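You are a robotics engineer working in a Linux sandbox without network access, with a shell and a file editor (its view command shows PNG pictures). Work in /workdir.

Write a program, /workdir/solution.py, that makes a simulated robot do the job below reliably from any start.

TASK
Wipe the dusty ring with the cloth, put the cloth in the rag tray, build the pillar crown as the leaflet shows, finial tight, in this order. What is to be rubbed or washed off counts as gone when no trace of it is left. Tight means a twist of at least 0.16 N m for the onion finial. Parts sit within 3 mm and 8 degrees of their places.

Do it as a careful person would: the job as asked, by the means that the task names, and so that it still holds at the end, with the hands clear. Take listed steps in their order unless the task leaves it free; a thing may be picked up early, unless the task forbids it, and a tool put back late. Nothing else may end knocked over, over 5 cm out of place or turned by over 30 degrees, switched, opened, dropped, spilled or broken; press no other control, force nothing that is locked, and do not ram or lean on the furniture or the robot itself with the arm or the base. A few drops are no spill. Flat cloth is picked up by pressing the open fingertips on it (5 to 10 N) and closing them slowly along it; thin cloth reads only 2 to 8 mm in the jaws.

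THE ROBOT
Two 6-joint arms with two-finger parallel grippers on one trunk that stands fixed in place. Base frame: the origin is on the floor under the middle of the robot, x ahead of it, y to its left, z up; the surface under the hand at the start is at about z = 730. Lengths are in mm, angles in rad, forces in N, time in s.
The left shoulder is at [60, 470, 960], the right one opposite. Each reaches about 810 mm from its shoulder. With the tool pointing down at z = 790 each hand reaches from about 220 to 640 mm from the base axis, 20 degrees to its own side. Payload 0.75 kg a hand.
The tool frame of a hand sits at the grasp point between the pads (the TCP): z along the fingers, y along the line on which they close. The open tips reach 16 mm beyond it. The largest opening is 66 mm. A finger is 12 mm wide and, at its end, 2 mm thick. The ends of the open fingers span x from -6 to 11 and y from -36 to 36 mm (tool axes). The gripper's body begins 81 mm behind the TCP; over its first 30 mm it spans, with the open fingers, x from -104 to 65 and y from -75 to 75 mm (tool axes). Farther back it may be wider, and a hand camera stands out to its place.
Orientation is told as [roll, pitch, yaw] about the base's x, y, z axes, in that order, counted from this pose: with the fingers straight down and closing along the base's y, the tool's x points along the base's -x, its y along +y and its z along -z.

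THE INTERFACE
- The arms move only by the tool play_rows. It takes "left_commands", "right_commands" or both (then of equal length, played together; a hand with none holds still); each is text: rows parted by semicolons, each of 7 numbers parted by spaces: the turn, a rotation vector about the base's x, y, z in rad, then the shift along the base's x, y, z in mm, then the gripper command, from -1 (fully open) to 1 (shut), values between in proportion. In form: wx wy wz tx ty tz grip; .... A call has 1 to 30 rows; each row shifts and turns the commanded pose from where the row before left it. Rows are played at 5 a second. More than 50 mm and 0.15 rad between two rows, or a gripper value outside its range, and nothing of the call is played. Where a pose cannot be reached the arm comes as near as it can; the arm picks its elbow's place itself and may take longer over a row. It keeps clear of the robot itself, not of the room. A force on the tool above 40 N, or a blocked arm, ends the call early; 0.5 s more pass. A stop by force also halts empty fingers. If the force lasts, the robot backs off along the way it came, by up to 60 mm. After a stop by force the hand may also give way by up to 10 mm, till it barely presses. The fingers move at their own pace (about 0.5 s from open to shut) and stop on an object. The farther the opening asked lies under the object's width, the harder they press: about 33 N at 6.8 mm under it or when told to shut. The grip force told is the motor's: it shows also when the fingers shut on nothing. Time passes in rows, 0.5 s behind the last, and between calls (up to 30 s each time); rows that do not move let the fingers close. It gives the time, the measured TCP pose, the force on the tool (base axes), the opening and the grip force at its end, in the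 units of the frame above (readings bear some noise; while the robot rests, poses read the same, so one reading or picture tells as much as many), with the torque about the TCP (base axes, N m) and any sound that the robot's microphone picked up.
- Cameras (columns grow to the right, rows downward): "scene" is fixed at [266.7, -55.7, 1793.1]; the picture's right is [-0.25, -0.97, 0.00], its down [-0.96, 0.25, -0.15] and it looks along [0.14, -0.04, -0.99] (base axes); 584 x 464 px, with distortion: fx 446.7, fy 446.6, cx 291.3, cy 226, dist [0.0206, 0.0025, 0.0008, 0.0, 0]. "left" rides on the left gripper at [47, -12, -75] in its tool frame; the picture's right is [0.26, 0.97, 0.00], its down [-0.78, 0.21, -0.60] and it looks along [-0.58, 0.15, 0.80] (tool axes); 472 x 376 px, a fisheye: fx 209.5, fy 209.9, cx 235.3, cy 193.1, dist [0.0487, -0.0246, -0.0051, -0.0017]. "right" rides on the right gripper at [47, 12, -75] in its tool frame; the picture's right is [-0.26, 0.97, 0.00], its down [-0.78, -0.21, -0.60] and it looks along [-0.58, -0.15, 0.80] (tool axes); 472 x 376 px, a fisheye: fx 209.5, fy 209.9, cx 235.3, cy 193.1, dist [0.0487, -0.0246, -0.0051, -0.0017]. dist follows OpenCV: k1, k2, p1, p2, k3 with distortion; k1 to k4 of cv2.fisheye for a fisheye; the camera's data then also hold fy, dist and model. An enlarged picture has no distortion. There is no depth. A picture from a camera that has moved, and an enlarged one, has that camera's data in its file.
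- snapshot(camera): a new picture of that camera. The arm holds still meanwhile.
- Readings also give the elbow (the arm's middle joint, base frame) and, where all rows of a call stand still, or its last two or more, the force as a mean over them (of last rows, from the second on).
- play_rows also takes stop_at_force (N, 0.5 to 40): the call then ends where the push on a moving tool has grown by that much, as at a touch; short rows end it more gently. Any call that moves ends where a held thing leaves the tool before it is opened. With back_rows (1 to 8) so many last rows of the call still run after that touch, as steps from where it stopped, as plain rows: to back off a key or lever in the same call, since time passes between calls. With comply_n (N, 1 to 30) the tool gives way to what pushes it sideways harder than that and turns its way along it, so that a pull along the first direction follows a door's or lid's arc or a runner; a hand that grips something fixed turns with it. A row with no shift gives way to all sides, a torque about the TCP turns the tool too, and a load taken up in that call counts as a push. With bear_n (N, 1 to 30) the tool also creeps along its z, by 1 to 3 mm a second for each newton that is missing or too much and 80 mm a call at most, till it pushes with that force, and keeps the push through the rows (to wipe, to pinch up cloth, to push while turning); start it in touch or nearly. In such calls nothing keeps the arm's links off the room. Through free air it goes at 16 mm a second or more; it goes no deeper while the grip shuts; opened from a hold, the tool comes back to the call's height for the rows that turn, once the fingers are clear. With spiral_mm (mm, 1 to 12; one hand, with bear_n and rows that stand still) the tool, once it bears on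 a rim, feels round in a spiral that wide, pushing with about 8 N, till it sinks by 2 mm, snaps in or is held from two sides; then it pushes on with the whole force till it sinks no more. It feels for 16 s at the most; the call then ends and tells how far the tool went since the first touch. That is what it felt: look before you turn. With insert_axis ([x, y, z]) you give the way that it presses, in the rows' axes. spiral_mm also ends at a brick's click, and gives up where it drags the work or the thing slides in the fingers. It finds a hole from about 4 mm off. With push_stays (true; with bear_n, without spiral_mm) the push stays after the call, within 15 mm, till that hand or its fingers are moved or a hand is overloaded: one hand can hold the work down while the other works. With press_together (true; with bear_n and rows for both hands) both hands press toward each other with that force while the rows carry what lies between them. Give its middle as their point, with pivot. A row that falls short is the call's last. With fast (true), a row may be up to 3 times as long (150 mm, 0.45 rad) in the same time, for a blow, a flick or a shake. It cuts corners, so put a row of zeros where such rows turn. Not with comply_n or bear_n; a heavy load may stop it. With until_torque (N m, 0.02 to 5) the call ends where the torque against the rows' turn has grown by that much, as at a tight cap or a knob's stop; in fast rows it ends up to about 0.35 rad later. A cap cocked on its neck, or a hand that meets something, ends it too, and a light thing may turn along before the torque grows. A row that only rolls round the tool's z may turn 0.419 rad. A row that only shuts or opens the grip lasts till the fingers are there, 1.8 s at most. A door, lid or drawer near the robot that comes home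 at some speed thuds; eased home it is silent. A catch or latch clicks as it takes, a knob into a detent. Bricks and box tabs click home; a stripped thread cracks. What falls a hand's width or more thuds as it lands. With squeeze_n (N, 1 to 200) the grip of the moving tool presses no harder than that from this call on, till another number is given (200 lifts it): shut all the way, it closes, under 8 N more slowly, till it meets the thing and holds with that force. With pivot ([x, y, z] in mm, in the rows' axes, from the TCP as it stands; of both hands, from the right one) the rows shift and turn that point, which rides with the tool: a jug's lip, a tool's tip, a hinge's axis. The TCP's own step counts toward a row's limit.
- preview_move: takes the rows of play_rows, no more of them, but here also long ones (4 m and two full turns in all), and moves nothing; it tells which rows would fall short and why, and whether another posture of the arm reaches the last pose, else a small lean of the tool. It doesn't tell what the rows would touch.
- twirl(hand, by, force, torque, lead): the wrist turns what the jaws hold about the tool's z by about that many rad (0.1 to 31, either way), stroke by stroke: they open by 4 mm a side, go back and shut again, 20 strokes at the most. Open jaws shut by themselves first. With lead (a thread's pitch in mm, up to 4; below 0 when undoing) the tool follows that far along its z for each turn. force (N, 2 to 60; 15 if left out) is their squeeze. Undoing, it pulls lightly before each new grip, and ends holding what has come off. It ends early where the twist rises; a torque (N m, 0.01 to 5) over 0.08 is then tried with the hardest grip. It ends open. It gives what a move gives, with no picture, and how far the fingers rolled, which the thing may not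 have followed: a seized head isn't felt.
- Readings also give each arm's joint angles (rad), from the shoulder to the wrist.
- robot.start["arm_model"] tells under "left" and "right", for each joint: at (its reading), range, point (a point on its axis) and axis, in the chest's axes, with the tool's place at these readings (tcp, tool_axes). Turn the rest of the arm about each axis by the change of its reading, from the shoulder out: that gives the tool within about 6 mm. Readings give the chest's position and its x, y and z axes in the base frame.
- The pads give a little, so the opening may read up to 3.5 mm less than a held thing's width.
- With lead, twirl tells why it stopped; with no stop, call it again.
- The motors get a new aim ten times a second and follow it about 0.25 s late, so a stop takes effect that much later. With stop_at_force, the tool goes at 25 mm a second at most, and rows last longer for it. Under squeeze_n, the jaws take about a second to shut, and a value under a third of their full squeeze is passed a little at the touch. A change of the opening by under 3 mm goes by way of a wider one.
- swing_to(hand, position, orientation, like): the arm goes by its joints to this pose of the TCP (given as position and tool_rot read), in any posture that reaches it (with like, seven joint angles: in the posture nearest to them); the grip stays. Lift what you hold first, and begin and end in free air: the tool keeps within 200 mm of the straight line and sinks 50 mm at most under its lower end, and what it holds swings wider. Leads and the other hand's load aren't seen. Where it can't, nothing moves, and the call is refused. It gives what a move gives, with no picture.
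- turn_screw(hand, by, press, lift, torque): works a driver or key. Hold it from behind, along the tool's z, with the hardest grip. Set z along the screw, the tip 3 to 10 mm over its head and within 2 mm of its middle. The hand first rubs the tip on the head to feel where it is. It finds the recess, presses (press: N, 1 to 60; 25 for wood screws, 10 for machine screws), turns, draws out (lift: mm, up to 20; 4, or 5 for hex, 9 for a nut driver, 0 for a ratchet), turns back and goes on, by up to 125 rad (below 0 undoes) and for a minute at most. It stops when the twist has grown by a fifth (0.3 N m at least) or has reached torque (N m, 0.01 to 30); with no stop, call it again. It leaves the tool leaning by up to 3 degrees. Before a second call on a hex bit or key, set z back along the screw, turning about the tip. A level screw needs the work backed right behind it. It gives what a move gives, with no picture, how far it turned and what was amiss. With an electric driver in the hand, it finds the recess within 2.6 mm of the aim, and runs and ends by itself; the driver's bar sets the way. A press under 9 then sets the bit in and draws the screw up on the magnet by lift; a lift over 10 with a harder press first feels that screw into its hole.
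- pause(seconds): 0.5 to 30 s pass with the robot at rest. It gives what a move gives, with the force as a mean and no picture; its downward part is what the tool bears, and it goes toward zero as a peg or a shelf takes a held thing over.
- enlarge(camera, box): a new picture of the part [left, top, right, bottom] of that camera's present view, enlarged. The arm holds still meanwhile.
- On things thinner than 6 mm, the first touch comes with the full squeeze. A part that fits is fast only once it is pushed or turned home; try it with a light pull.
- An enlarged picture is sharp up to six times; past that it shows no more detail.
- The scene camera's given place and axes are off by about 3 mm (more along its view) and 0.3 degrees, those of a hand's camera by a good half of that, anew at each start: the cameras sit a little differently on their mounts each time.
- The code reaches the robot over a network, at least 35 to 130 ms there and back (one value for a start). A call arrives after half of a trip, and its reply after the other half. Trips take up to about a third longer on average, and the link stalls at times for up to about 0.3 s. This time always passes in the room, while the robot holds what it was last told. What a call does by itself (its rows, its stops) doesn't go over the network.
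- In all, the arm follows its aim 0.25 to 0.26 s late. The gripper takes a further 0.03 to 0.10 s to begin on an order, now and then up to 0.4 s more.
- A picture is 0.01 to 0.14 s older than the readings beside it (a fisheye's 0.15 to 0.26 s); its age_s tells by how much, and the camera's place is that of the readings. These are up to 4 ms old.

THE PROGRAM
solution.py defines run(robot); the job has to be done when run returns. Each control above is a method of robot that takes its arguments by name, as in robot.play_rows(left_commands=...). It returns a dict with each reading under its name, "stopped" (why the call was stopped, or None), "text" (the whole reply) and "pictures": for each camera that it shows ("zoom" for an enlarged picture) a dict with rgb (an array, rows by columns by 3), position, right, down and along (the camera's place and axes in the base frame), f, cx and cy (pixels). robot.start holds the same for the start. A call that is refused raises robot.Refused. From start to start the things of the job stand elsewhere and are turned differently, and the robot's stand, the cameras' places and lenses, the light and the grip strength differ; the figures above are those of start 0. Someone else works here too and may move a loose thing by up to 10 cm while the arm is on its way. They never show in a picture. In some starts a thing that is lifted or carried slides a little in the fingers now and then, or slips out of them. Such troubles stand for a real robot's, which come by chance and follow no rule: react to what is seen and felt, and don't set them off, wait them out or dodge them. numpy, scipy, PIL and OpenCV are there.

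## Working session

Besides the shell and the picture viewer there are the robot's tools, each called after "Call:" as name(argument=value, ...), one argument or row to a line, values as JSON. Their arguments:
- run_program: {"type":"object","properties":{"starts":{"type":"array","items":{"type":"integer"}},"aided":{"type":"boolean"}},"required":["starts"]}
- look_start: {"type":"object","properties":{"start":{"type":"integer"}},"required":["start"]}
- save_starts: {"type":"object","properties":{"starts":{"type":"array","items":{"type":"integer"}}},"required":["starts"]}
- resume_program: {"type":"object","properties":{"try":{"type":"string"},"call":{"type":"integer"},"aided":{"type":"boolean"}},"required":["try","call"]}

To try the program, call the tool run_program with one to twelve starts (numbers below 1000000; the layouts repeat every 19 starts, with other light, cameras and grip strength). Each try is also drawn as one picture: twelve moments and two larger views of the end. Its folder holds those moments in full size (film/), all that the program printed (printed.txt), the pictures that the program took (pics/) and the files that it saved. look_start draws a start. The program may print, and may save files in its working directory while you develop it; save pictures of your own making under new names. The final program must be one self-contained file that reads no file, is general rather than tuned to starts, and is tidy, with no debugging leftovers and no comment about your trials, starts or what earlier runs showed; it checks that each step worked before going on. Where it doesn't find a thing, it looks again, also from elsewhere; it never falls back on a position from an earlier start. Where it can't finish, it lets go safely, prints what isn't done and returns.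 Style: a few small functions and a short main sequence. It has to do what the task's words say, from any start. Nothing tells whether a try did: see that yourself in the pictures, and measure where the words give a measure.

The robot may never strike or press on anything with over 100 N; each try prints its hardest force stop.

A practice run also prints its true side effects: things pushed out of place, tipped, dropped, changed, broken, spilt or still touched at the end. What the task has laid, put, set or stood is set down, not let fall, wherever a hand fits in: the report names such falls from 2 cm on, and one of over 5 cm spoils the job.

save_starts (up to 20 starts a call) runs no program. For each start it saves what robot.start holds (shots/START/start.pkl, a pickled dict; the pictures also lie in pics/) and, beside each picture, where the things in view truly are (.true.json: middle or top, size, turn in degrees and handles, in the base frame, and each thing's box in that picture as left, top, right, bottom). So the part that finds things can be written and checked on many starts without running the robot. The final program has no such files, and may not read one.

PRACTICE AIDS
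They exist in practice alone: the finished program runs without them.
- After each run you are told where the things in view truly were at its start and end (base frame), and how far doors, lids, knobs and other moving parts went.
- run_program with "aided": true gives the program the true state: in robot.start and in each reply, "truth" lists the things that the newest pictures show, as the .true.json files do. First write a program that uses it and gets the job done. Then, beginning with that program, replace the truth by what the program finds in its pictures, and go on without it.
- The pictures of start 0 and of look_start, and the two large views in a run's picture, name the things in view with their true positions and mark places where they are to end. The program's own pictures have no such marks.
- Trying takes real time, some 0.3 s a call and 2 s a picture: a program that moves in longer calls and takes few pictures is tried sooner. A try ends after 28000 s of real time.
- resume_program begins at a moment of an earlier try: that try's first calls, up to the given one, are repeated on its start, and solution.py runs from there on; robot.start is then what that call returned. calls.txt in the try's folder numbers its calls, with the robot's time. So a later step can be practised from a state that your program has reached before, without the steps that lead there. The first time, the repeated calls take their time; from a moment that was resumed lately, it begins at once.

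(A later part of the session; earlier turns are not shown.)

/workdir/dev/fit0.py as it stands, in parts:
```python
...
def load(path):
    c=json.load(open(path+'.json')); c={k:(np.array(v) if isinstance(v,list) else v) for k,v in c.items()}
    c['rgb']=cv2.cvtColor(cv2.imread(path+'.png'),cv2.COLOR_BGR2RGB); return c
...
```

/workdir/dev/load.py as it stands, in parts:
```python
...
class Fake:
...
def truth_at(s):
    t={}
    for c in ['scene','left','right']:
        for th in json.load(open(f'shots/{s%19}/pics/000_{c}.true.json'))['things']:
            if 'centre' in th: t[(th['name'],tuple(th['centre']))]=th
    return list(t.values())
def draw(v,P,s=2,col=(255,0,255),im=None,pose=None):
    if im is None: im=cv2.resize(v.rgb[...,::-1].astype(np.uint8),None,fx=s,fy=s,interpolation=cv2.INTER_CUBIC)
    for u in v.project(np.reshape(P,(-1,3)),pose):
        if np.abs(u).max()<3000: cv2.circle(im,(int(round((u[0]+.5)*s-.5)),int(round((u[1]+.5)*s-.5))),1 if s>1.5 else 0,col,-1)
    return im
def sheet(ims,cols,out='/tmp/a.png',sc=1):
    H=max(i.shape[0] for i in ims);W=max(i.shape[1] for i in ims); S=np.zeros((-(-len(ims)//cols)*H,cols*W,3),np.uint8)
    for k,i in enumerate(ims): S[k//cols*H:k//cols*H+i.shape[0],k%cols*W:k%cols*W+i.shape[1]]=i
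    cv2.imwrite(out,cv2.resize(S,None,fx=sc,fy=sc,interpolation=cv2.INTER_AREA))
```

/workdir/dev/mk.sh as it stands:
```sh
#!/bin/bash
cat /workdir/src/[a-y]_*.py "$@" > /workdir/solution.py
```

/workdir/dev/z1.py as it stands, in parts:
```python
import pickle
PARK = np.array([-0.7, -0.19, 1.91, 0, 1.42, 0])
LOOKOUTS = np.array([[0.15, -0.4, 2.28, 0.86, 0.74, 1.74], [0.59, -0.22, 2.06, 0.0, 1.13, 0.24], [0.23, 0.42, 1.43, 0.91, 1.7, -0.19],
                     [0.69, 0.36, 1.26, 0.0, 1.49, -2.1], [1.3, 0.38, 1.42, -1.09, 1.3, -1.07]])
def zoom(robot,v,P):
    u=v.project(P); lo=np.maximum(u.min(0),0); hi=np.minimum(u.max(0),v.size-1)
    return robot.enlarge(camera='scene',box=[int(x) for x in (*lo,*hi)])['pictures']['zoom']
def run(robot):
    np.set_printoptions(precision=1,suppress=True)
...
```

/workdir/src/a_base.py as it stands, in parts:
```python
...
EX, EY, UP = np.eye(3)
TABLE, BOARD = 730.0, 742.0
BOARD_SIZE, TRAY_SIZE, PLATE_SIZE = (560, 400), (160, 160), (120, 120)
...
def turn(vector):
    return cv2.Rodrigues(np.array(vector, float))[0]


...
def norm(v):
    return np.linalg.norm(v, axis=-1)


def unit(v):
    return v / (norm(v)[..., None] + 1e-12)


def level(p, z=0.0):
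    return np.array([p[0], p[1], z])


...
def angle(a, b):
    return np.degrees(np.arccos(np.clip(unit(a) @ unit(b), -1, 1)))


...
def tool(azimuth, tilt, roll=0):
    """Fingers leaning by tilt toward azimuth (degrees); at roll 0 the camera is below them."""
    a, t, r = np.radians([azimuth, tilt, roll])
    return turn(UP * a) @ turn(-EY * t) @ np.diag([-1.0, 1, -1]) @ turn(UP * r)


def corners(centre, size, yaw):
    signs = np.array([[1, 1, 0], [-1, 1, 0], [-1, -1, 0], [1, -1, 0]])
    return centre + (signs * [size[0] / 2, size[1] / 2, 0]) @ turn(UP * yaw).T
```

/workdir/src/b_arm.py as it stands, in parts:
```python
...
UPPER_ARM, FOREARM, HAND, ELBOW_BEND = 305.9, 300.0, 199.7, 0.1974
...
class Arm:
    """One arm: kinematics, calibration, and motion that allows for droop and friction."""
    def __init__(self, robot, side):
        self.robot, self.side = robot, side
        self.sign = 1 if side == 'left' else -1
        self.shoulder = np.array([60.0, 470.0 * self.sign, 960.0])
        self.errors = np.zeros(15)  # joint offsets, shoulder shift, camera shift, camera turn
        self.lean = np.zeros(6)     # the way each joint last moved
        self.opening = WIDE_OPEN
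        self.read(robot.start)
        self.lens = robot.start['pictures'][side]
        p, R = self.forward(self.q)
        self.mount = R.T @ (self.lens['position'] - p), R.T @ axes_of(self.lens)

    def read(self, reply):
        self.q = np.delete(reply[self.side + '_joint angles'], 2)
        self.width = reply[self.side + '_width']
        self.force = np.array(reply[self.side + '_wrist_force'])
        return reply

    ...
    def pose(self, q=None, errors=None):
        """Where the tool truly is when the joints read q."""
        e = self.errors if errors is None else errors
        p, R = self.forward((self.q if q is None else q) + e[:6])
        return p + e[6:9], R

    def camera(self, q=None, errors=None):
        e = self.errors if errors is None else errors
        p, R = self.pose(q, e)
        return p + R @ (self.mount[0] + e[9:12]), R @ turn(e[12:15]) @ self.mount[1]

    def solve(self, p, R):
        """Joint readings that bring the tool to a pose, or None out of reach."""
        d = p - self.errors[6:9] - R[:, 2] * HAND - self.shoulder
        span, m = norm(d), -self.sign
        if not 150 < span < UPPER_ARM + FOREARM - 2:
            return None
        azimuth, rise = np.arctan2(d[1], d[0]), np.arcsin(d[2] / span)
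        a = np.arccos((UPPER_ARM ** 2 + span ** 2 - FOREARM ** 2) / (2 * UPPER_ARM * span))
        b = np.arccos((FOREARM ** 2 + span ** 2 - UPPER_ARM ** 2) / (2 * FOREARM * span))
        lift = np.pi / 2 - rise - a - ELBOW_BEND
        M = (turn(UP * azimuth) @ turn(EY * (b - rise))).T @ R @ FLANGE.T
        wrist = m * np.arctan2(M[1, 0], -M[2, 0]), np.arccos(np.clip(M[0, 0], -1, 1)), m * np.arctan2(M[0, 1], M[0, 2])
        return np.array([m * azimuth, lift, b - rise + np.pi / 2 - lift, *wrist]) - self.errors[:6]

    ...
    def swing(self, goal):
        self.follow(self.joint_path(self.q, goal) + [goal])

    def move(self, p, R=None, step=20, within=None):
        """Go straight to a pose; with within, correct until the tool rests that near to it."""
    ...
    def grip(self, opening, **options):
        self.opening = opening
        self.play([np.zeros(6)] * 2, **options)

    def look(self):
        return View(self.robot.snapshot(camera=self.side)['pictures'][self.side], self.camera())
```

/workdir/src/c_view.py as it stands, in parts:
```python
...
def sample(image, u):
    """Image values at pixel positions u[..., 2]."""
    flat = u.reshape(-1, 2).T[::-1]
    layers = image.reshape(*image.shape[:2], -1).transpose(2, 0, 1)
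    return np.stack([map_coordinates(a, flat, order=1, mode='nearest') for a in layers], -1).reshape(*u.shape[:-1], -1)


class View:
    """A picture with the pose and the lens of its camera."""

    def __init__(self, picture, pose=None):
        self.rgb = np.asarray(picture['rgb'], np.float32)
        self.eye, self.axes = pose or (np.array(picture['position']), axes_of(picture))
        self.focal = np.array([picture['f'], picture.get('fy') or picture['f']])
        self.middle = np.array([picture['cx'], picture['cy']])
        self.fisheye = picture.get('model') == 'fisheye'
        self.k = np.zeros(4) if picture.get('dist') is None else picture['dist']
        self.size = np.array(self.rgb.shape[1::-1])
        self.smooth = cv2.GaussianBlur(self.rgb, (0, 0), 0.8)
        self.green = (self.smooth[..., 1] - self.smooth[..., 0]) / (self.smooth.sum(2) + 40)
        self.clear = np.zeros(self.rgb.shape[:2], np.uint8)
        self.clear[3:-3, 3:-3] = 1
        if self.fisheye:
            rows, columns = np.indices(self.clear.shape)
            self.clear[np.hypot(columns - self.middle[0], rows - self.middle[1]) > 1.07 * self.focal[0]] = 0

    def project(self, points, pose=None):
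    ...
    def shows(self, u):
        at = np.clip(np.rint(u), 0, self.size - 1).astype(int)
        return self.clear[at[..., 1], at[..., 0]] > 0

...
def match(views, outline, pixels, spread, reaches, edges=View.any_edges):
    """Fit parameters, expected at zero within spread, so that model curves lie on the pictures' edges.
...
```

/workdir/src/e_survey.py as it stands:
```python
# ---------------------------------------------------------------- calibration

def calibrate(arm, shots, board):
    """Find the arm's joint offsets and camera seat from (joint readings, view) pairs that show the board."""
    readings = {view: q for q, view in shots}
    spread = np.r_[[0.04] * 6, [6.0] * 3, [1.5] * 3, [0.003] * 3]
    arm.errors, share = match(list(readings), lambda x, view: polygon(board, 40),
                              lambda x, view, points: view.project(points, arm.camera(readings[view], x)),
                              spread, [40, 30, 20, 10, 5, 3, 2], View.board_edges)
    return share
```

```bash
cd /workdir; python3 - <<'E'
import re
s=open('src/b_arm.py').read()
s=s.replace("np.zeros(15)  # joint offsets, shoulder shift, camera shift, camera turn","np.zeros(16)  # joint offsets, shoulder shift, camera shift, camera turn, hand length")
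s=s.replace("return p + e[6:9], R\n","return p + e[6:9] + R[:, 2] * e[15], R\n")
s=s.replace("d = p - self.errors[6:9] - R[:, 2] * HAND - self.shoulder","d = p - self.errors[6:9] - R[:, 2] * (HAND + self.errors[15]) - self.shoulder")
open('src/b_arm.py','w').write(s)
s=open('src/e_survey.py').read()
s=s.replace("[6.0] * 3, [1.5] * 3, [0.003] * 3]","[6.0] * 3, [1.0] * 3, [0.003] * 3, 3.0]")
s=s.replace("def calibrate(",'''PARK = np.array([-0.7, -0.19, 1.91, 0, 1.42, 0])
LOOKOUTS = np.array([[0.15, -0.4, 2.28, 0.86, 0.74, 1.74], [0.59, -0.22, 2.06, 0.0, 1.13, 0.24],
                     [0.23, 0.42, 1.43, 0.91, 1.7, -0.19], [0.69, 0.36, 1.26, 0.0, 1.49, -2.1],
                     [1.3, 0.38, 1.42, -1.09, 1.3, -1.07]])


def calibrate(''',1)
open('src/e_survey.py','w').write(s)
E
cat > dev/z2.py <<'E'
import pickle
def zoom(a,v,X,rad):
    u=v.project(np.array(X,float)); w=rad*v.focal[0]/norm(X-v.eye)
    if not v.shows(u): return None
    lo=np.maximum(u-w,0); hi=np.minimum(u+w,v.size-1)
    return a.robot.enlarge(camera=a.side,box=[int(x) for x in (*lo,*hi)])['pictures']['zoom']
def run(robot):
    np.set_printoptions(precision=1,suppress=True)
    L,A=arms=[Arm(robot,s) for s in('left','right')]; rec=[]
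    T=robot.start['truth']; B=[t for t in T if 'board' in t['name']][0]
    K=corners(level(B['centre'],BOARD),BOARD_SIZE,np.radians(B['yaw']))
    for a in arms: a.swing(PARK)
    for a in arms[::-1]:
        shots=[]
        for q in LOOKOUTS: a.swing(q); shots.append((a.q,a.look()))
        print(calibrate(a,shots,K),a.errors)
        if a is A: a.swing(PARK)
    def go(a,p,R): a.swing(a.solve(np.array(p,float),R)); a.move(np.array(p,float),R,within=1)
    go(L,[330,400,960],tool(-100,30)); L.move(np.array([330,400,850.]),within=1)
    for p,R in(([330,420,840],tool(-90,30)),([470,420,820],tool(-100,30))):
        L.move(np.array(p,float),R,within=1); v=L.look()
        for t in T:
            if 'centre' in t and t['name'] not in('cloth','rag tray','green job board','leaflet'):
                z=zoom(L,v,np.array(t['centre']),max(t['size'])*.7)
                if z: rec.append((t,z,L.camera()))
    L.move(np.array([400,300,1000.]))
    H=np.array([400,40,1000.])
    go(A,[380,-180,1000],tool(85,55))
    for roll,op in((0,66),(90,66),(90,30),(-90,0),(45,66)):
        go(L,H+[0,40,0],tool(-50,0,roll)); L.grip(op); v=A.look(); p,R=L.pose()
        rec.append(({'name':'hand','pose':(p,R),'w':L.width},zoom(A,v,p-R[:,2]*55,125),A.camera()))
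        rec.append(({'name':'tips','pose':(p,R),'w':L.width},zoom(A,v,p-R[:,2]*10,55),A.camera()))
        rec.append(({'name':'own','pose':(p,R),'w':L.width},robot.snapshot(camera='left')['pictures']['left'],L.camera()))
    pickle.dump(rec,open('rec.pkl','wb'))
E
dev/mk.sh dev/z2.py; cat > /tmp/t.py <<'E'
exec(open('/workdir/dev/load.py').read())
L=Arm(Fake(4),'left');A=Arm(Fake(4),'right')
for p,R in(([330,400,960],tool(-100,30)),([330,420,840],tool(-90,30)),([470,420,820],tool(-100,30))): print(L.solve(np.array(p,float),R))
print(A.solve(np.array([380,-180,1000.]),tool(85,55)))
for r in(0,90,-90): print(L.solve(np.array([400,80,1000.]),tool(-50,0,r)))
E
python3 /tmp/t.py
```

```text
[-0.1  -0.13  2.16  0.52  1.31 -2.03]
[-0.18  0.11  2.38  0.69  0.88 -2.26]
[-0.11  0.53  1.75  0.57  1.09 -2.19]
[ 0.39  0.03  2.04  1.15  0.92 -1.77]
[ 0.85  0.6   0.89 -0.    1.66 -0.02]
[ 0.85  0.6   0.89 -0.    1.66 -1.59]
[ 0.85  0.6   0.89 -0.    1.66  1.55]
```

Call:
run_program(
  starts=[4],
  aided=true,
)

```text
start 4: the program ran to its end; ended at 120 s after 103 calls; force stops 0; side effects: none; picture: runs/018_start4/film.png
truly, at the start (base frame, mm): cloth middle [502.0, -311.0, 741.0]; dusty ring middle [431.0, 264.0, 754.0], turned -17.0 degrees; rag tray top [333.0, -80.0, 746.0], turned -90.0 degrees; pillar plate middle [503.0, 80.0, 816.0], turned -90.0 degrees; brass band middle [400.0, 136.0, 750.0], turned 57.0 degrees; ribbed globe middle [327.0, 145.0, 764.0], turned -154.0 degrees; brass band middle [561.0, 302.0, 750.0], turned 165.0 degrees; bright ring middle [347.0, 318.0, 754.0], turned -165.0 degrees; onion finial middle [563.0, -113.0, 775.0], turned -12.0 degrees; rag tray middle [333.0, -80.0, 754.0], turned -90.0 degrees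; green job board middle [413.0, 110.0, 736.0], turned -90.0 degrees
truly, at the end (base frame, mm): cloth middle [502.0, -311.0, 741.0]; dusty ring middle [431.0, 264.0, 754.0], turned -17.0 degrees; rag tray top [333.0, -80.0, 746.0], turned -90.0 degrees; pillar plate middle [503.0, 80.0, 816.0], turned -90.0 degrees; brass band middle [400.0, 136.0, 750.0], turned 57.0 degrees; ribbed globe middle [327.0, 145.0, 764.0], turned -154.0 degrees; brass band middle [561.0, 302.0, 750.0], turned 165.0 degrees; bright ring middle [347.0, 318.0, 754.0], turned -165.0 degrees; onion finial middle [563.0, -113.0, 775.0], turned -12.0 degrees; green job board middle [413.0, 110.0, 736.0], turned -90.0 degrees; rag tray middle [333.0, -80.0, 754.0], turned -90.0 degrees; leaflet middle [766.0, 132.0, 863.0], turned -92.0 degrees
0.71438247 [-0.   0.  -0.   0.1  0.  -0.  -3.7 -3.2  0.2 -1.9  1.  -0.  -0.   0.
 -0.  -0.4]
0.6345194 [ 0.   0.  -0.  -0.   0.  -0.   2.8 -2.6  5.2  0.1  0.7 -0.3 -0.  -0.
 -0.  -2.9]
```

```bash
cd /workdir; cat > /tmp/t.py <<'E'
exec(open('/workdir/dev/load.py').read())
rec=pickle.load(open('runs/018_start4/rec.pkl','rb')); ims=[]
for t,z,pose in rec:
    if 'centre' not in t: continue
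    v=View(z,pose); c=level(t['centre'],742); d=unit(level(c-v.eye)); r=np.cross(d,UP)
    print(t['name'],round(norm(c-v.eye)),round(90-angle(v.eye-c,UP)),v.size,round(v.focal[0]))
    if 'plate' in t['name']: c=c+UP*100
    s=4; a,b=np.meshgrid(np.arange(-160,160)/s,np.arange(300,-70,-1)/s)
    im=sample(v.rgb,v.project(c+a[...,None]*r+b[...,None]*UP))[...,::-1]; im=(255*(im/255)**.7).astype(np.uint8).copy()
    for k in range(-40,41,10):
        for h in range(-10,80,10): cv2.circle(im,(160+k*s,300-h*s),1,(0,0,255) if k==0 or h==0 else (0,255,255),-1)
    ims.append(im)
sheet(ims[:12],4)
E
python3 /tmp/t.py
```

```text
dusty ring 296 28 [472 472] 1529
pillar plate 479 17 [472 472] 879
brass band 397 20 [472 472] 1761
ribbed globe 380 21 [472 472] 1761
brass band 342 24 [472 472] 1761
bright ring 230 37 [472 472] 1429
onion finial 674 12 [472 472] 1761
dusty ring 267 26 [472 472] 1421
pillar plate 437 16 [472 472] 824
brass band 389 18 [472 472] 1761
ribbed globe 401 17 [472 472] 1761
brass band 247 29 [472 472] 1761
bright ring 250 28 [472 472] 1171
onion finial 631 11 [472 472] 1761
```

View /tmp/a.png

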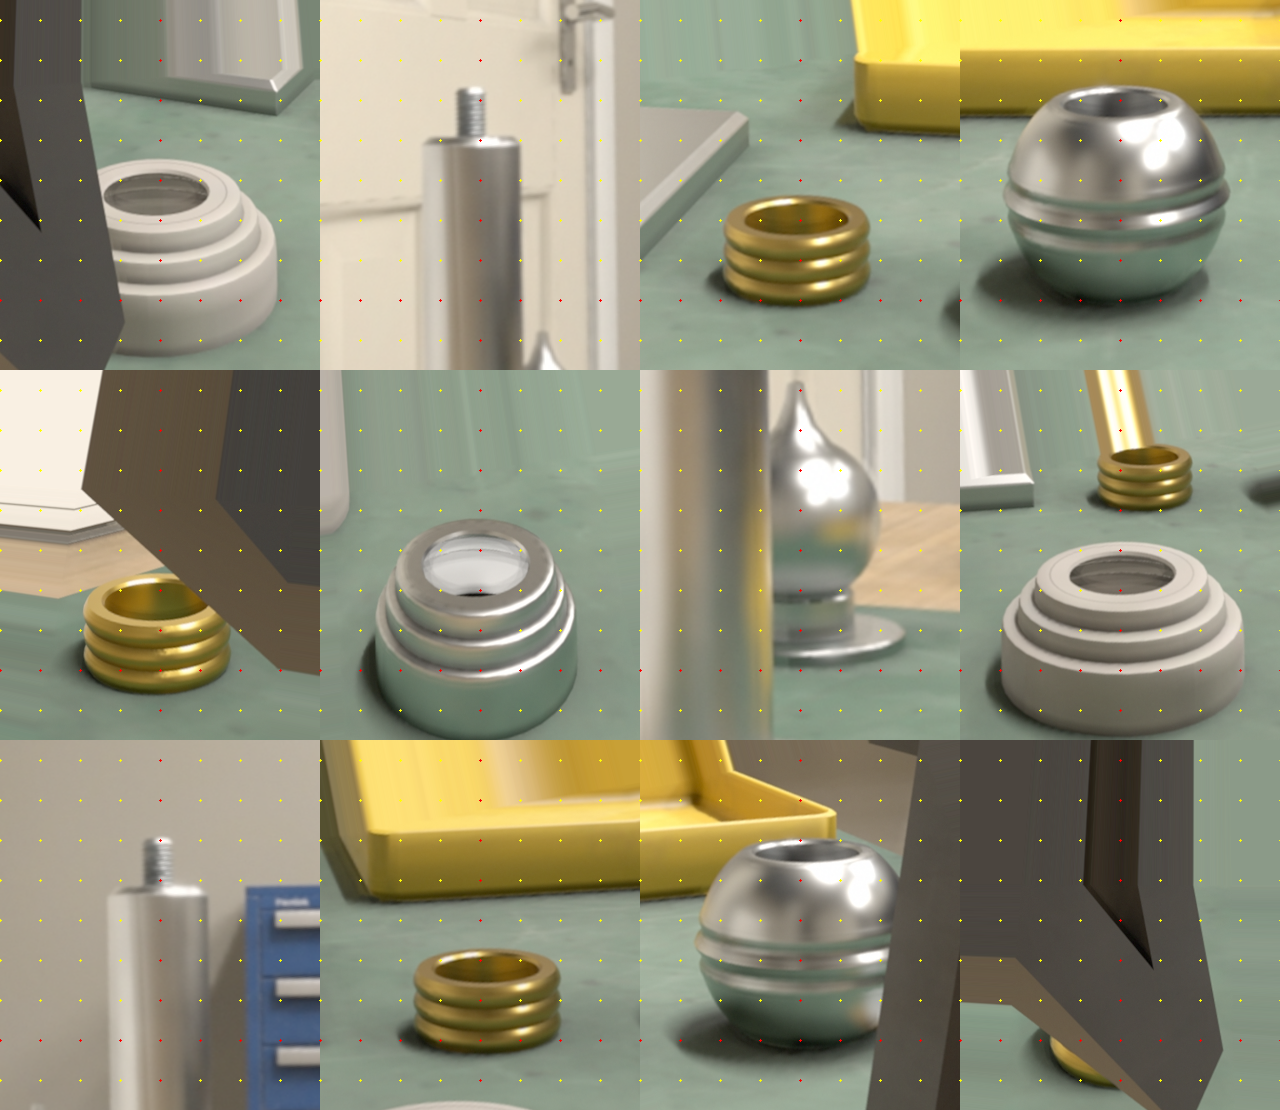

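```bash
cd /workdir; cat > /tmp/t.py <<'E'
exec(open('/workdir/dev/load.py').read())
rec=pickle.load(open('runs/018_start4/rec.pkl','rb')); ims=[]
for k,(t,z,pose) in enumerate([r for r in rec if r[0]['name'] in('hand','tips')]):
    if z is None: print(k,'none'); continue
    v=View(z,pose); p,R=t['pose']; e=R.T@(v.eye-p); ax=1 if abs(e[0])>abs(e[1]) else 0
    o=np.zeros(3); 
    if ax==0 and t['name']=='tips': o[1]=np.sign(e[1])*t['w']/2
    print(k,t['name'],t['w'],e,ax)
    s=1.7 if t['name']=='hand' else 4.25
    a,b=np.meshgrid(np.arange(-210,210)/s,np.arange(-300,80)/s+(0 if s<2 else 8))
    im=sample(v.rgb,v.project(p+(o+a[...,None]*np.eye(3)[ax]+b[...,None]*UP)@R.T))[...,::-1]; im=(255*(im/255)**.6).astype(np.uint8).copy()
    st=20 if s<2 else 10
    for i in range(-120,121,st):
        for h in range(-160,41,st): cv2.circle(im,(int(210+i*s),int(300+(h-(0 if s<2 else 8))*s)),1,(0,0,255) if i==0 or h==0 else (0,255,255),-1)
    ims.append(im)
sheet([ims[i] for i in(0,2,6,1,3,7)],3)
E
python3 /tmp/t.py
```

```text
0 hand 66.0 [-238.66 -253.64   -6.71] 0
1 tips 66.0 [-238.66 -253.64   -6.71] 0
2 hand 66.0 [-249.38  241.37  -14.27] 1
3 tips 66.0 [-249.38  241.37  -14.27] 1
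4 hand 29.9 [-252.4   239.87   -7.96] 1
5 tips 29.9 [-252.4   239.87   -7.96] 1
6 hand 0.0 [ 252.45 -239.1    -3.48] 1
7 tips 0.0 [ 252.45 -239.1    -3.48] 1
8 hand 65.7 [-348.37  -13.13    0.05] 1
9 tips 65.7 [-348.37  -13.13    0.05] 1
```

View /tmp/a.png

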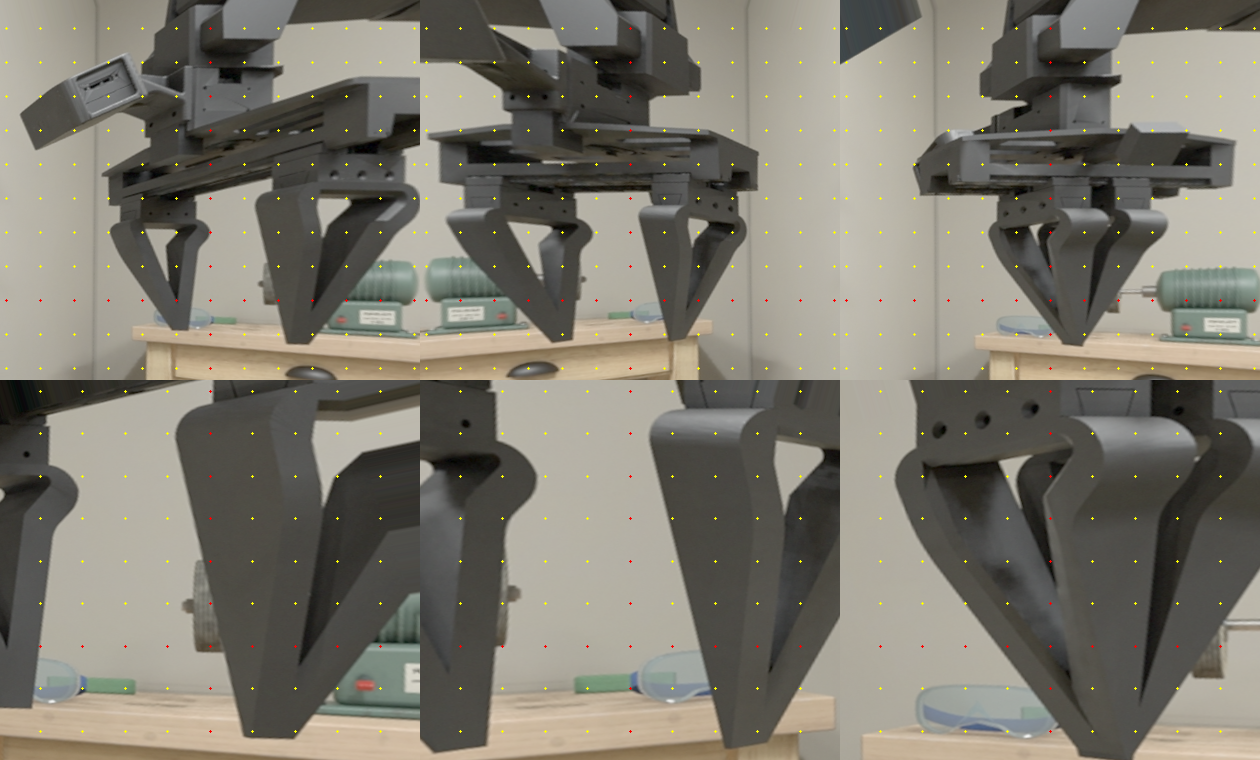

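```bash
cd /workdir; python3 - <<'E'
s=open('dev/z2.py').read()
a=s.index("    go(L,[330,400,960]"); b=s.index("    H=np.array")
s=s[:a]+'''    L.swing(PARK)
    go(A,[480,-330,960],tool(70,30)); A.move(np.array([520,-215,830.]),tool(65,30),within=1)
    for p,R in(([520,-215,830],tool(65,30)),([530,-190,775],tool(65,40))):
        A.move(np.array(p,float),R,within=1); v=A.look()
        for t in T:
            if t['name']=='onion finial': rec.append((t,zoom(A,v,np.array(t['centre']),50),A.camera()))
    A.move(np.array([450,-250,1000.]))
'''+s[b:]
s=s.replace("((0,66),(90,66),(90,30),(-90,0),(45,66))","((-43,66),(-43,0),(47,66),(47,0),(137,40))").replace("[380,-180,1000],tool(85,55)","[380,-180,1030],tool(85,55)")
open('dev/z2.py','w').write(s)
E
dev/mk.sh dev/z2.py
```

```text
(no output)
```

Call:
run_program(
  starts=[4],
  aided=true,
)

```text
start 4: the program ran to its end; ended at 117 s after 91 calls; force stops 0; side effects: none; picture: runs/019_start4/film.png
truly, at the start (base frame, mm): cloth middle [502.0, -311.0, 741.0]; dusty ring middle [431.0, 264.0, 754.0], turned -17.0 degrees; rag tray top [333.0, -80.0, 746.0], turned -90.0 degrees; pillar plate middle [503.0, 80.0, 816.0], turned -90.0 degrees; brass band middle [400.0, 136.0, 750.0], turned 57.0 degrees; ribbed globe middle [327.0, 145.0, 764.0], turned -154.0 degrees; brass band middle [561.0, 302.0, 750.0], turned 165.0 degrees; bright ring middle [347.0, 318.0, 754.0], turned -165.0 degrees; onion finial middle [563.0, -113.0, 775.0], turned -12.0 degrees; rag tray middle [333.0, -80.0, 754.0], turned -90.0 degrees; green job board middle [413.0, 110.0, 736.0], turned -90.0 degrees
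truly, at the end (base frame, mm): cloth middle [502.0, -311.0, 741.0]; dusty ring middle [431.0, 264.0, 754.0], turned -17.0 degrees; rag tray top [333.0, -80.0, 746.0], turned -90.0 degrees; pillar plate middle [503.0, 80.0, 816.0], turned -90.0 degrees; brass band middle [400.0, 136.0, 750.0], turned 57.0 degrees; ribbed globe middle [327.0, 145.0, 764.0], turned -154.0 degrees; brass band middle [561.0, 302.0, 750.0], turned 165.0 degrees; bright ring middle [347.0, 318.0, 754.0], turned -165.0 degrees; onion finial middle [563.0, -113.0, 775.0], turned -12.0 degrees; green job board middle [413.0, 110.0, 736.0], turned -90.0 degrees; rag tray middle [333.0, -80.0, 754.0], turned -90.0 degrees; leaflet middle [766.0, 132.0, 863.0], turned -92.0 degrees
0.7199354 [-0.   0.  -0.   0.1  0.  -0.  -0.1 -3.8  0.  -1.8  0.7 -0.1 -0.   0.
 -0.  -1.3]
0.6391879 [ 0.   0.   0.  -0.1  0.  -0.   3.  -3.2  3.5 -0.4  0.2 -0.2 -0.  -0.
  0.  -2.1]
```

```bash
cd /workdir; cat > /tmp/t.py <<'E'
exec(open('/workdir/dev/load.py').read())
rec=pickle.load(open('runs/019_start4/rec.pkl','rb')); ims=[]
for k,(t,z,pose) in enumerate([r for r in rec if r[0]['name'] in('hand','tips')]):
    v=View(z,pose); p,R=t['pose']; e=R.T@(v.eye-p); ax=1 if abs(e[0])>abs(e[1]) else 0
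    o=np.zeros(3); 
    if ax==0 and t['name']=='tips': o[1]=np.sign(e[1])*t['w']/2
    print(k,t['name'],t['w'],e,ax)
    s=1.7 if t['name']=='hand' else 4.25
    a,b=np.meshgrid(np.arange(-210,210)/s,np.arange(-300,80)/s+(0 if s<2 else 8))
    im=sample(v.rgb,v.project(p+(o+a[...,None]*np.eye(3)[ax]+b[...,None]*UP)@R.T))[...,::-1]; im=(255*(im/255)**.6).astype(np.uint8).copy()
    st=20 if s<2 else 10
    for i in range(-120,121,st):
        for h in range(-160,41,st): cv2.circle(im,(int(210+i*s),int(300+(h-(0 if s<2 else 8))*s)),1,(0,0,255) if i==0 or h==0 else (0,255,255),-1)
    ims.append(im)
ims=[ims[i] for i in(2,4,8,3,5,9)]
for t,z,pose in rec[:2]:
    v=View(z,pose); c=level(t['centre'],742); d=unit(level(c-v.eye)); r=np.cross(d,UP); print(norm(c-v.eye),90-angle(v.eye-c,UP))
    s=4; a,b=np.meshgrid(np.arange(-160,160)/s,np.arange(300,-70,-1)/s)
    im=sample(v.rgb,v.project(c+a[...,None]*r+b[...,None]*UP))[...,::-1]; im=(255*(im/255)**.7).astype(np.uint8).copy()
    for k in range(-40,41,10):
        for h in range(-10,80,10): cv2.circle(im,(160+k*s,300-h*s),1,(0,0,255) if k==0 or h==0 else (0,255,255),-1)
    ims.append(im)
sheet(ims,3)
E
python3 /tmp/t.py
```

```text
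0 hand 66.0 [  -3.59 -349.35  -34.71] 0
1 tips 66.0 [  -3.59 -349.35  -34.71] 0
2 hand 0.0 [   0.69 -349.17  -32.11] 0
3 tips 0.0 [   0.69 -349.17  -32.11] 0
4 hand 66.0 [-349.49    5.92  -37.69] 1
5 tips 66.0 [-349.49    5.92  -37.69] 1
6 hand 0.4 [-349.56    2.48  -35.78] 1
7 tips 0.4 [-349.56    2.48  -35.78] 1
8 hand 40.0 [  4.32 348.56 -35.47] 0
9 tips 40.0 [  4.32 348.56 -35.47] 0
228.6112744728364 34.87067326094329
177.71557167694166 19.921322738085877
```

View /tmp/a.png

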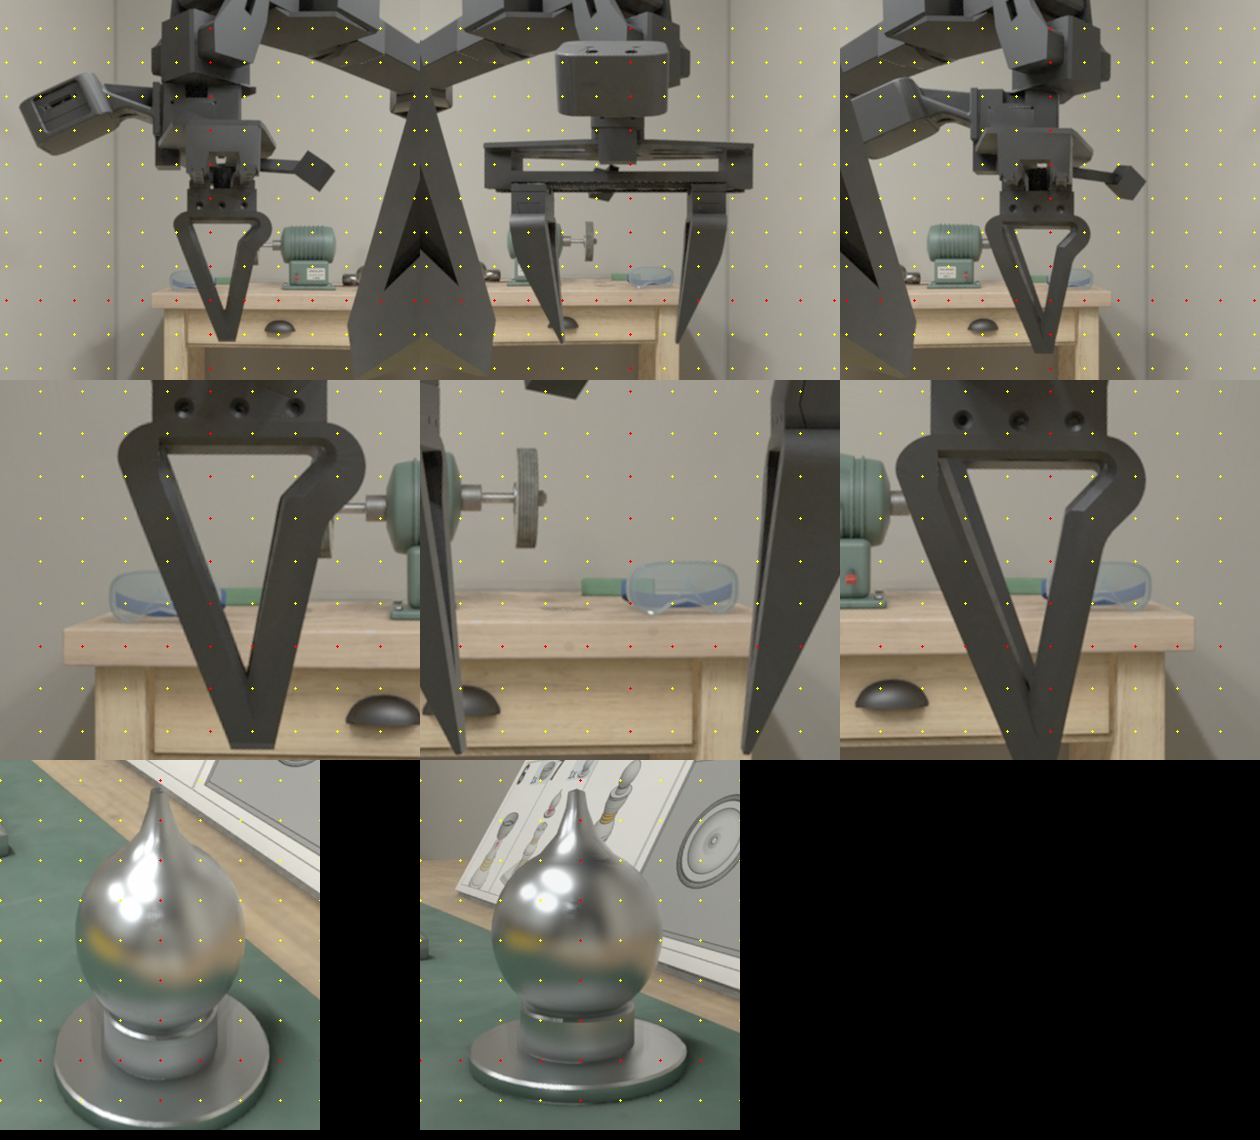

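```bash
cd /workdir
cat > src/d_solid.py <<'E'
# ---------------------------------------------------------------- turned parts

class Solid:
    """A turned body, given by its half section as (radius, height) corners, counter-clockwise."""

    def __init__(self, section):
        self.section = np.array(section, float)
        self.radius, self.height = self.section.max(0)
        filled = np.zeros((int(self.height * 4) + 9, int(self.radius * 4) + 9), np.uint8)
        cv2.fillPoly(filled, [np.rint(self.section * 4 + [0, 4]).astype(np.int32)], 1)
        self.inside = cv2.erode(filled, np.ones((5, 5), np.uint8))

    def outline(self, eye):
        """Points and tangents of the rims and the silhouette seen from eye, in the body's own axes."""
        start, side = self.section, np.roll(self.section, -1, 0) - self.section
        normal = unit(side)[:, ::-1] * [1, -1]
        # A face at the angle a from the eye's side looks toward the eye where swing * cos(a) + bias > 0.
        swing = normal[:, 0] * norm(eye[:2])
        bias = normal[:, 1] * eye[2] - (normal * start).sum(1)
        curves = []
        for i, (r, z) in enumerate(start):
            a = np.linspace(-np.pi, np.pi, int(r * 2.2), endpoint=False)
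            if normal[i] @ normal[i - 1] > 0.5:
                a = a[(swing[i] * np.cos(a) + bias[i]) * (swing[i - 1] * np.cos(a) + bias[i - 1]) < 0]
            curves += [(r, z, b, 0, 0, 1) for b in a]
            if abs(bias[i]) < abs(swing[i]) and r + side[i, 0] / 2 > 1:
                a, count = np.arccos(-bias[i] / swing[i]), int(norm(side[i]) / 2.5 + 0.7)
                curves += [(*(start[i] + side[i] * (k + 0.5) / count), b, *unit(side[i]), 0)
                           for k in range(count) for b in (a, -a)]
        r, z, a, dr, dz, da = np.array(curves).T
        c, s = np.cos(a + np.arctan2(eye[1], eye[0])), np.sin(a + np.arctan2(eye[1], eye[0]))
        points, tangents = np.c_[r * c, r * s, z], np.c_[dr * c - da * s, dr * s + da * c, dz]
        rays = points[:, None] + np.geomspace(1.5, 70, 30)[:, None] * unit(eye - points)[:, None]
        cell = np.clip(np.stack([rays[..., 2] + 1, norm(rays[..., :2])], -1) * 4, 0, np.array(self.inside.shape) - 1)
        seen = ~self.inside[cell[..., 0].astype(int), cell[..., 1].astype(int)].any(1)
        return points[seen], tangents[seen]


def arc(radius, height, first, last, count):
    a = np.radians(np.linspace(first, last, count))
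    return list(zip(radius * np.cos(a), height + radius * np.sin(a)))


def stepped_ring(a, b, c):
    return Solid([(a - 1.7, 0), (a, 0), (a, 12), (b, 12), (b, 18), (c, 18), (c, 24), (13, 24), (13, 22), (c - 1.7, 22),
                  (c - 1.7, 16), (b - 1.7, 16), (b - 1.7, 10), (a - 1.7, 10)])


def pillar_above(height):
    """The bare length of the pillar, with its stud; heights count from the board."""
    return Solid([(0, height), (12.3, height), (12.3, 134), (10.8, 135.8), (3.5, 135.8), (3.5, 149), (0, 149)])


WIDE_RING, NARROW_RING = stepped_ring(30, 25.8, 21.3), stepped_ring(25, 22.7, 20.1)
BAND = Solid([(13.3, 0), (17, 0), (18.2, 2.7), (17, 5.3), (18.2, 8), (17, 10.7), (18.2, 13.3), (17, 16), (13.3, 16)])
GLOBE = Solid([(13.2, 0), *arc(27.1, 22, -54.3, -9, 5), (28.2, 22), *arc(27.1, 22, 9, 54.3, 5), (13.2, 44)])
FINIAL = Solid([(0, 0), (26.8, 0), (26.8, 3.5), (14.2, 3.5), (14.2, 13), *arc(21.1, 31.5, -54, 54, 9),
                (7, 53.5), (3.8, 60), (1.8, 67), (0, 67)])


def edge_scores(view, points, tangents, shifts):
    """How well curves lie along the picture's edges, for each shift of them."""
    u = view.project(points)
    t = unit(view.project(points + 0.1 * tangents) - u)
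    at = view.project(points + shifts[:, None])
    seen = view.shows(at)
    at = np.clip(np.rint(at), 0, view.size - 1).astype(int)
    grain = view.grain[at[..., 1], at[..., 0]]
    agree = grain[..., 0] * (t[:, 1] ** 2 - t[:, 0] ** 2) - grain[..., 1] * 2 * t[:, 0] * t[:, 1]
    return (agree * seen).sum(1) / (seen.sum(1) + 0.15 * len(points))


def grid(reach, step, *directions):
    ticks = np.arange(-reach, reach + 0.01, step)
    return np.stack(np.meshgrid(*[ticks] * len(directions)), -1).reshape(-1, len(directions)) @ np.array(directions)


def posed_outline(solid, pose, eye):
    p, R = pose
    points, tangents = solid.outline((eye - p) @ R)
    return p + points @ R.T, tangents @ R.T


def refine(view, solid, pose, spread, frame, reaches=(4, 3, 2, 2)):
    """Fit a solid's pose; spread holds the expected shifts and turns along the axes of frame."""
    def moved(x):
        return pose[0] + frame @ x[:3], turn(frame @ x[3:]) @ pose[1]

    def outline(x, view):
        p, R = moved(x)
        return solid.outline((view.eye - p) @ R)

    def pixels(x, view, points):
        p, R = moved(x)
        return view.project(p + points @ R.T)

    pose = moved(match([view], outline, pixels, spread, reaches)[0])
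    return edge_scores(view, *posed_outline(solid, pose, view.eye), np.zeros((1, 3)))[0], pose


def locate(view, solid, guesses, shifts, spread, frame=np.eye(3), tries=3):
    """Search round the guessed poses, refine the best places and return (score, pose)."""
    found = []
    for p, R in guesses:
        scores = edge_scores(view, *posed_outline(solid, (p, R), view.eye), shifts)
        for _ in range(tries):
            best = shifts[scores.argmax()]
            found.append((scores.max(), (p + best, R)))
            scores[norm(shifts - best) < 3] = -1
    found.sort(key=lambda f: -f[0])
    return max((refine(view, solid, pose, spread, frame) for _, pose in found[:tries]), key=lambda f: f[0])


E
python3 - <<'E'
s=open('/workdir/src/c_view.py').read()
s=s.replace("""        self.clear = np.zeros(self""","""        self.grain = grain_of(np.sqrt(self.smooth + 4))
        self.clear = np.zeros(self""",1)
s=s.replace('''class View:''','''def grain_of(image):
    """The direction of the local edge as (cos, sin) of twice its normal's angle, shrunk where it is faint."""
    gx, gy = (cv2.Sobel(image, cv2.CV_32F, *d, scale=1 / 8) for d in ((1, 0), (0, 1)))
    parts = np.stack([(gx * gx - gy * gy).sum(2), (2 * gx * gy).sum(2), (gx * gx + gy * gy).sum(2)], -1)
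    parts = cv2.GaussianBlur(parts, (0, 0), 0.7)
    return parts[..., :2] / (parts[..., 2:] + 0.03)


class View:''',1)
open('/workdir/src/c_view.py','w').write(s)
E
cat > /tmp/t.py <<'E'
exec(open('/workdir/dev/load.py').read())
import time
SOL={'dusty ring':WIDE_RING,'bright ring':NARROW_RING,'brass band':BAND,'ribbed globe':GLOBE,'onion finial':FINIAL}
ims=[]; M={n:[] for n in SOL}
for s in (95, 96, 97, 98, 100, 101, 102, 104, 105, 109, 110, 111):
    rec=pickle.load(open(f'runs/017_start{s}/rec.pkl','rb')); V=[View(z) for z in rec['zoom'][1:]]; E=[]
    for t in truth_at(s):
        if t['name'] not in SOL: continue
        c=level(t['centre'],742); v=min(V,key=lambda v:norm(v.project(c)-v.size/2)); t0=time.time()
        r={n:locate(v,so,[(c,np.eye(3))],grid(21,1.5,EX,EY),[3,3,1,.02,.02,.02]) for n,so in SOL.items()}
        M[t['name']].append([r[n][0] for n in SOL]); E.append((r[t['name']][1][0]-c)[:2])
        if s in(97,105):
            im=draw(v,posed_outline(SOL[t['name']],r[t['name']][1],v.eye)[0],3); u=(v.project(c+UP*15)*3).astype(int); ims.append(np.pad(im,((130,130),(130,130),(0,0)))[u[1]+20:u[1]+240,u[0]+20:u[0]+240])
    E=np.array(E); print(s,E.mean(0),np.abs(E-np.median(E,0)).max(1),round(time.time()-t0,2))
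for n in SOL: print(n); print(np.array(M[n]).T)
sheet(ims,6)
E
python3 /tmp/t.py
```

```text
95 [ 8.1  -2.79] [0.33 0.47 2.27 0.33 3.19 0.87] 0.8
96 [-0.27  1.07] [0.63 0.13 0.14 0.06 1.18 1.91] 0.88
97 [4.98 7.46] [0.58 0.33 0.86 0.11 5.05 0.11] 0.9
98 [2.17 0.51] [0.69 0.74 1.43 0.31 0.86 0.68] 0.82
100 [-1.55  0.2 ] [0.21 0.13 0.4  1.61 0.08 0.78] 0.84
101 [4.96 2.42] [0.03 1.02 1.49 0.66 0.08 2.5 ] 0.9
102 [ 8.32 -1.41] [0.24 0.72 0.64 0.12 1.19 0.79] 0.76
104 [-1.01 -0.1 ] [0.75 0.59 1.03 0.52 0.7  0.59] 0.83
105 [-0.39 -1.05] [0.55 0.96 0.37 0.3  0.25 0.84] 0.92
109 [-2.99  2.87] [0.4  1.12 0.65 0.62 0.49 0.46] 0.89
110 [-0.63 -1.18] [ 0.84  0.44  1.16  0.36  0.25 11.7 ] 0.8
111 [1.42 3.59] [0.21 0.05 0.1  0.09 2.09 1.14] 0.79
dusty ring
[[0.75 0.78 0.78 0.8  0.82 0.81 0.8  0.8  0.8  0.8  0.79 0.79]
 [0.7  0.73 0.75 0.78 0.8  0.79 0.78 0.77 0.77 0.77 0.76 0.76]
 [0.76 0.63 0.67 0.72 0.71 0.7  0.71 0.71 0.69 0.7  0.73 0.73]
 [0.83 0.66 0.71 0.74 0.73 0.72 0.73 0.71 0.69 0.72 0.74 0.74]
 [0.7  0.48 0.72 0.72 0.73 0.71 0.74 0.68 0.7  0.69 0.75 0.74]]
bright ring
[[0.48 0.57 0.53 0.53 0.59 0.55 0.53 0.54 0.57 0.54 0.55 0.52]
 [0.47 0.68 0.66 0.6  0.68 0.63 0.59 0.64 0.62 0.6  0.64 0.61]
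 [0.55 0.62 0.53 0.49 0.75 0.69 0.55 0.63 0.53 0.51 0.68 0.74]
 [0.47 0.54 0.46 0.46 0.61 0.53 0.45 0.49 0.54 0.5  0.54 0.63]
 [0.54 0.49 0.61 0.48 0.63 0.6  0.54 0.56 0.46 0.46 0.54 0.64]]
brass band
[[0.41 0.45 0.37 0.41 0.36 0.41 0.37 0.36 0.39 0.4  0.37 0.4  0.37 0.37 0.43 0.39 0.39 0.32 0.4  0.37 0.38 0.37 0.4  0.43]
 [0.57 0.61 0.51 0.51 0.48 0.57 0.57 0.54 0.57 0.57 0.55 0.55 0.56 0.55 0.54 0.58 0.55 0.44 0.55 0.57 0.56 0.55 0.56 0.62]
 [0.85 0.85 0.74 0.73 0.77 0.78 0.79 0.76 0.84 0.76 0.79 0.75 0.81 0.81 0.69 0.76 0.7  0.65 0.82 0.8  0.82 0.79 0.8  0.82]
 [0.53 0.59 0.36 0.41 0.32 0.4  0.33 0.35 0.45 0.43 0.34 0.37 0.34 0.3  0.43 0.4  0.38 0.31 0.41 0.33 0.33 0.37 0.35 0.43]
 [0.36 0.42 0.28 0.34 0.29 0.33 0.34 0.3  0.38 0.32 0.32 0.35 0.35 0.35 0.3  0.33 0.28 0.22 0.33 0.34 0.36 0.31 0.39 0.39]]
ribbed globe
[[0.61 0.47 0.57 0.51 0.61 0.5  0.54 0.51 0.59 0.52 0.52 0.58]
 [0.58 0.48 0.55 0.48 0.62 0.44 0.5  0.46 0.58 0.45 0.48 0.51]
 [0.61 0.52 0.68 0.43 0.63 0.4  0.55 0.45 0.58 0.51 0.47 0.53]
 [0.61 0.64 0.78 0.68 0.71 0.68 0.64 0.6  0.68 0.69 0.67 0.62]
 [0.57 0.49 0.59 0.49 0.63 0.44 0.5  0.46 0.54 0.51 0.48 0.54]]
onion finial
[[0.42 0.17 0.3  0.47 0.47 0.47 0.51 0.49 0.46 0.34 0.34 0.53]
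 [0.4  0.25 0.34 0.43 0.43 0.44 0.57 0.44 0.41 0.33 0.39 0.49]
 [0.42 0.35 0.42 0.45 0.44 0.4  0.43 0.46 0.39 0.41 0.34 0.53]
 [0.48 0.31 0.49 0.47 0.52 0.44 0.46 0.51 0.44 0.35 0.38 0.52]
 [0.6  0.49 0.54 0.64 0.68 0.63 0.69 0.66 0.62 0.53 0.36 0.7 ]]
```

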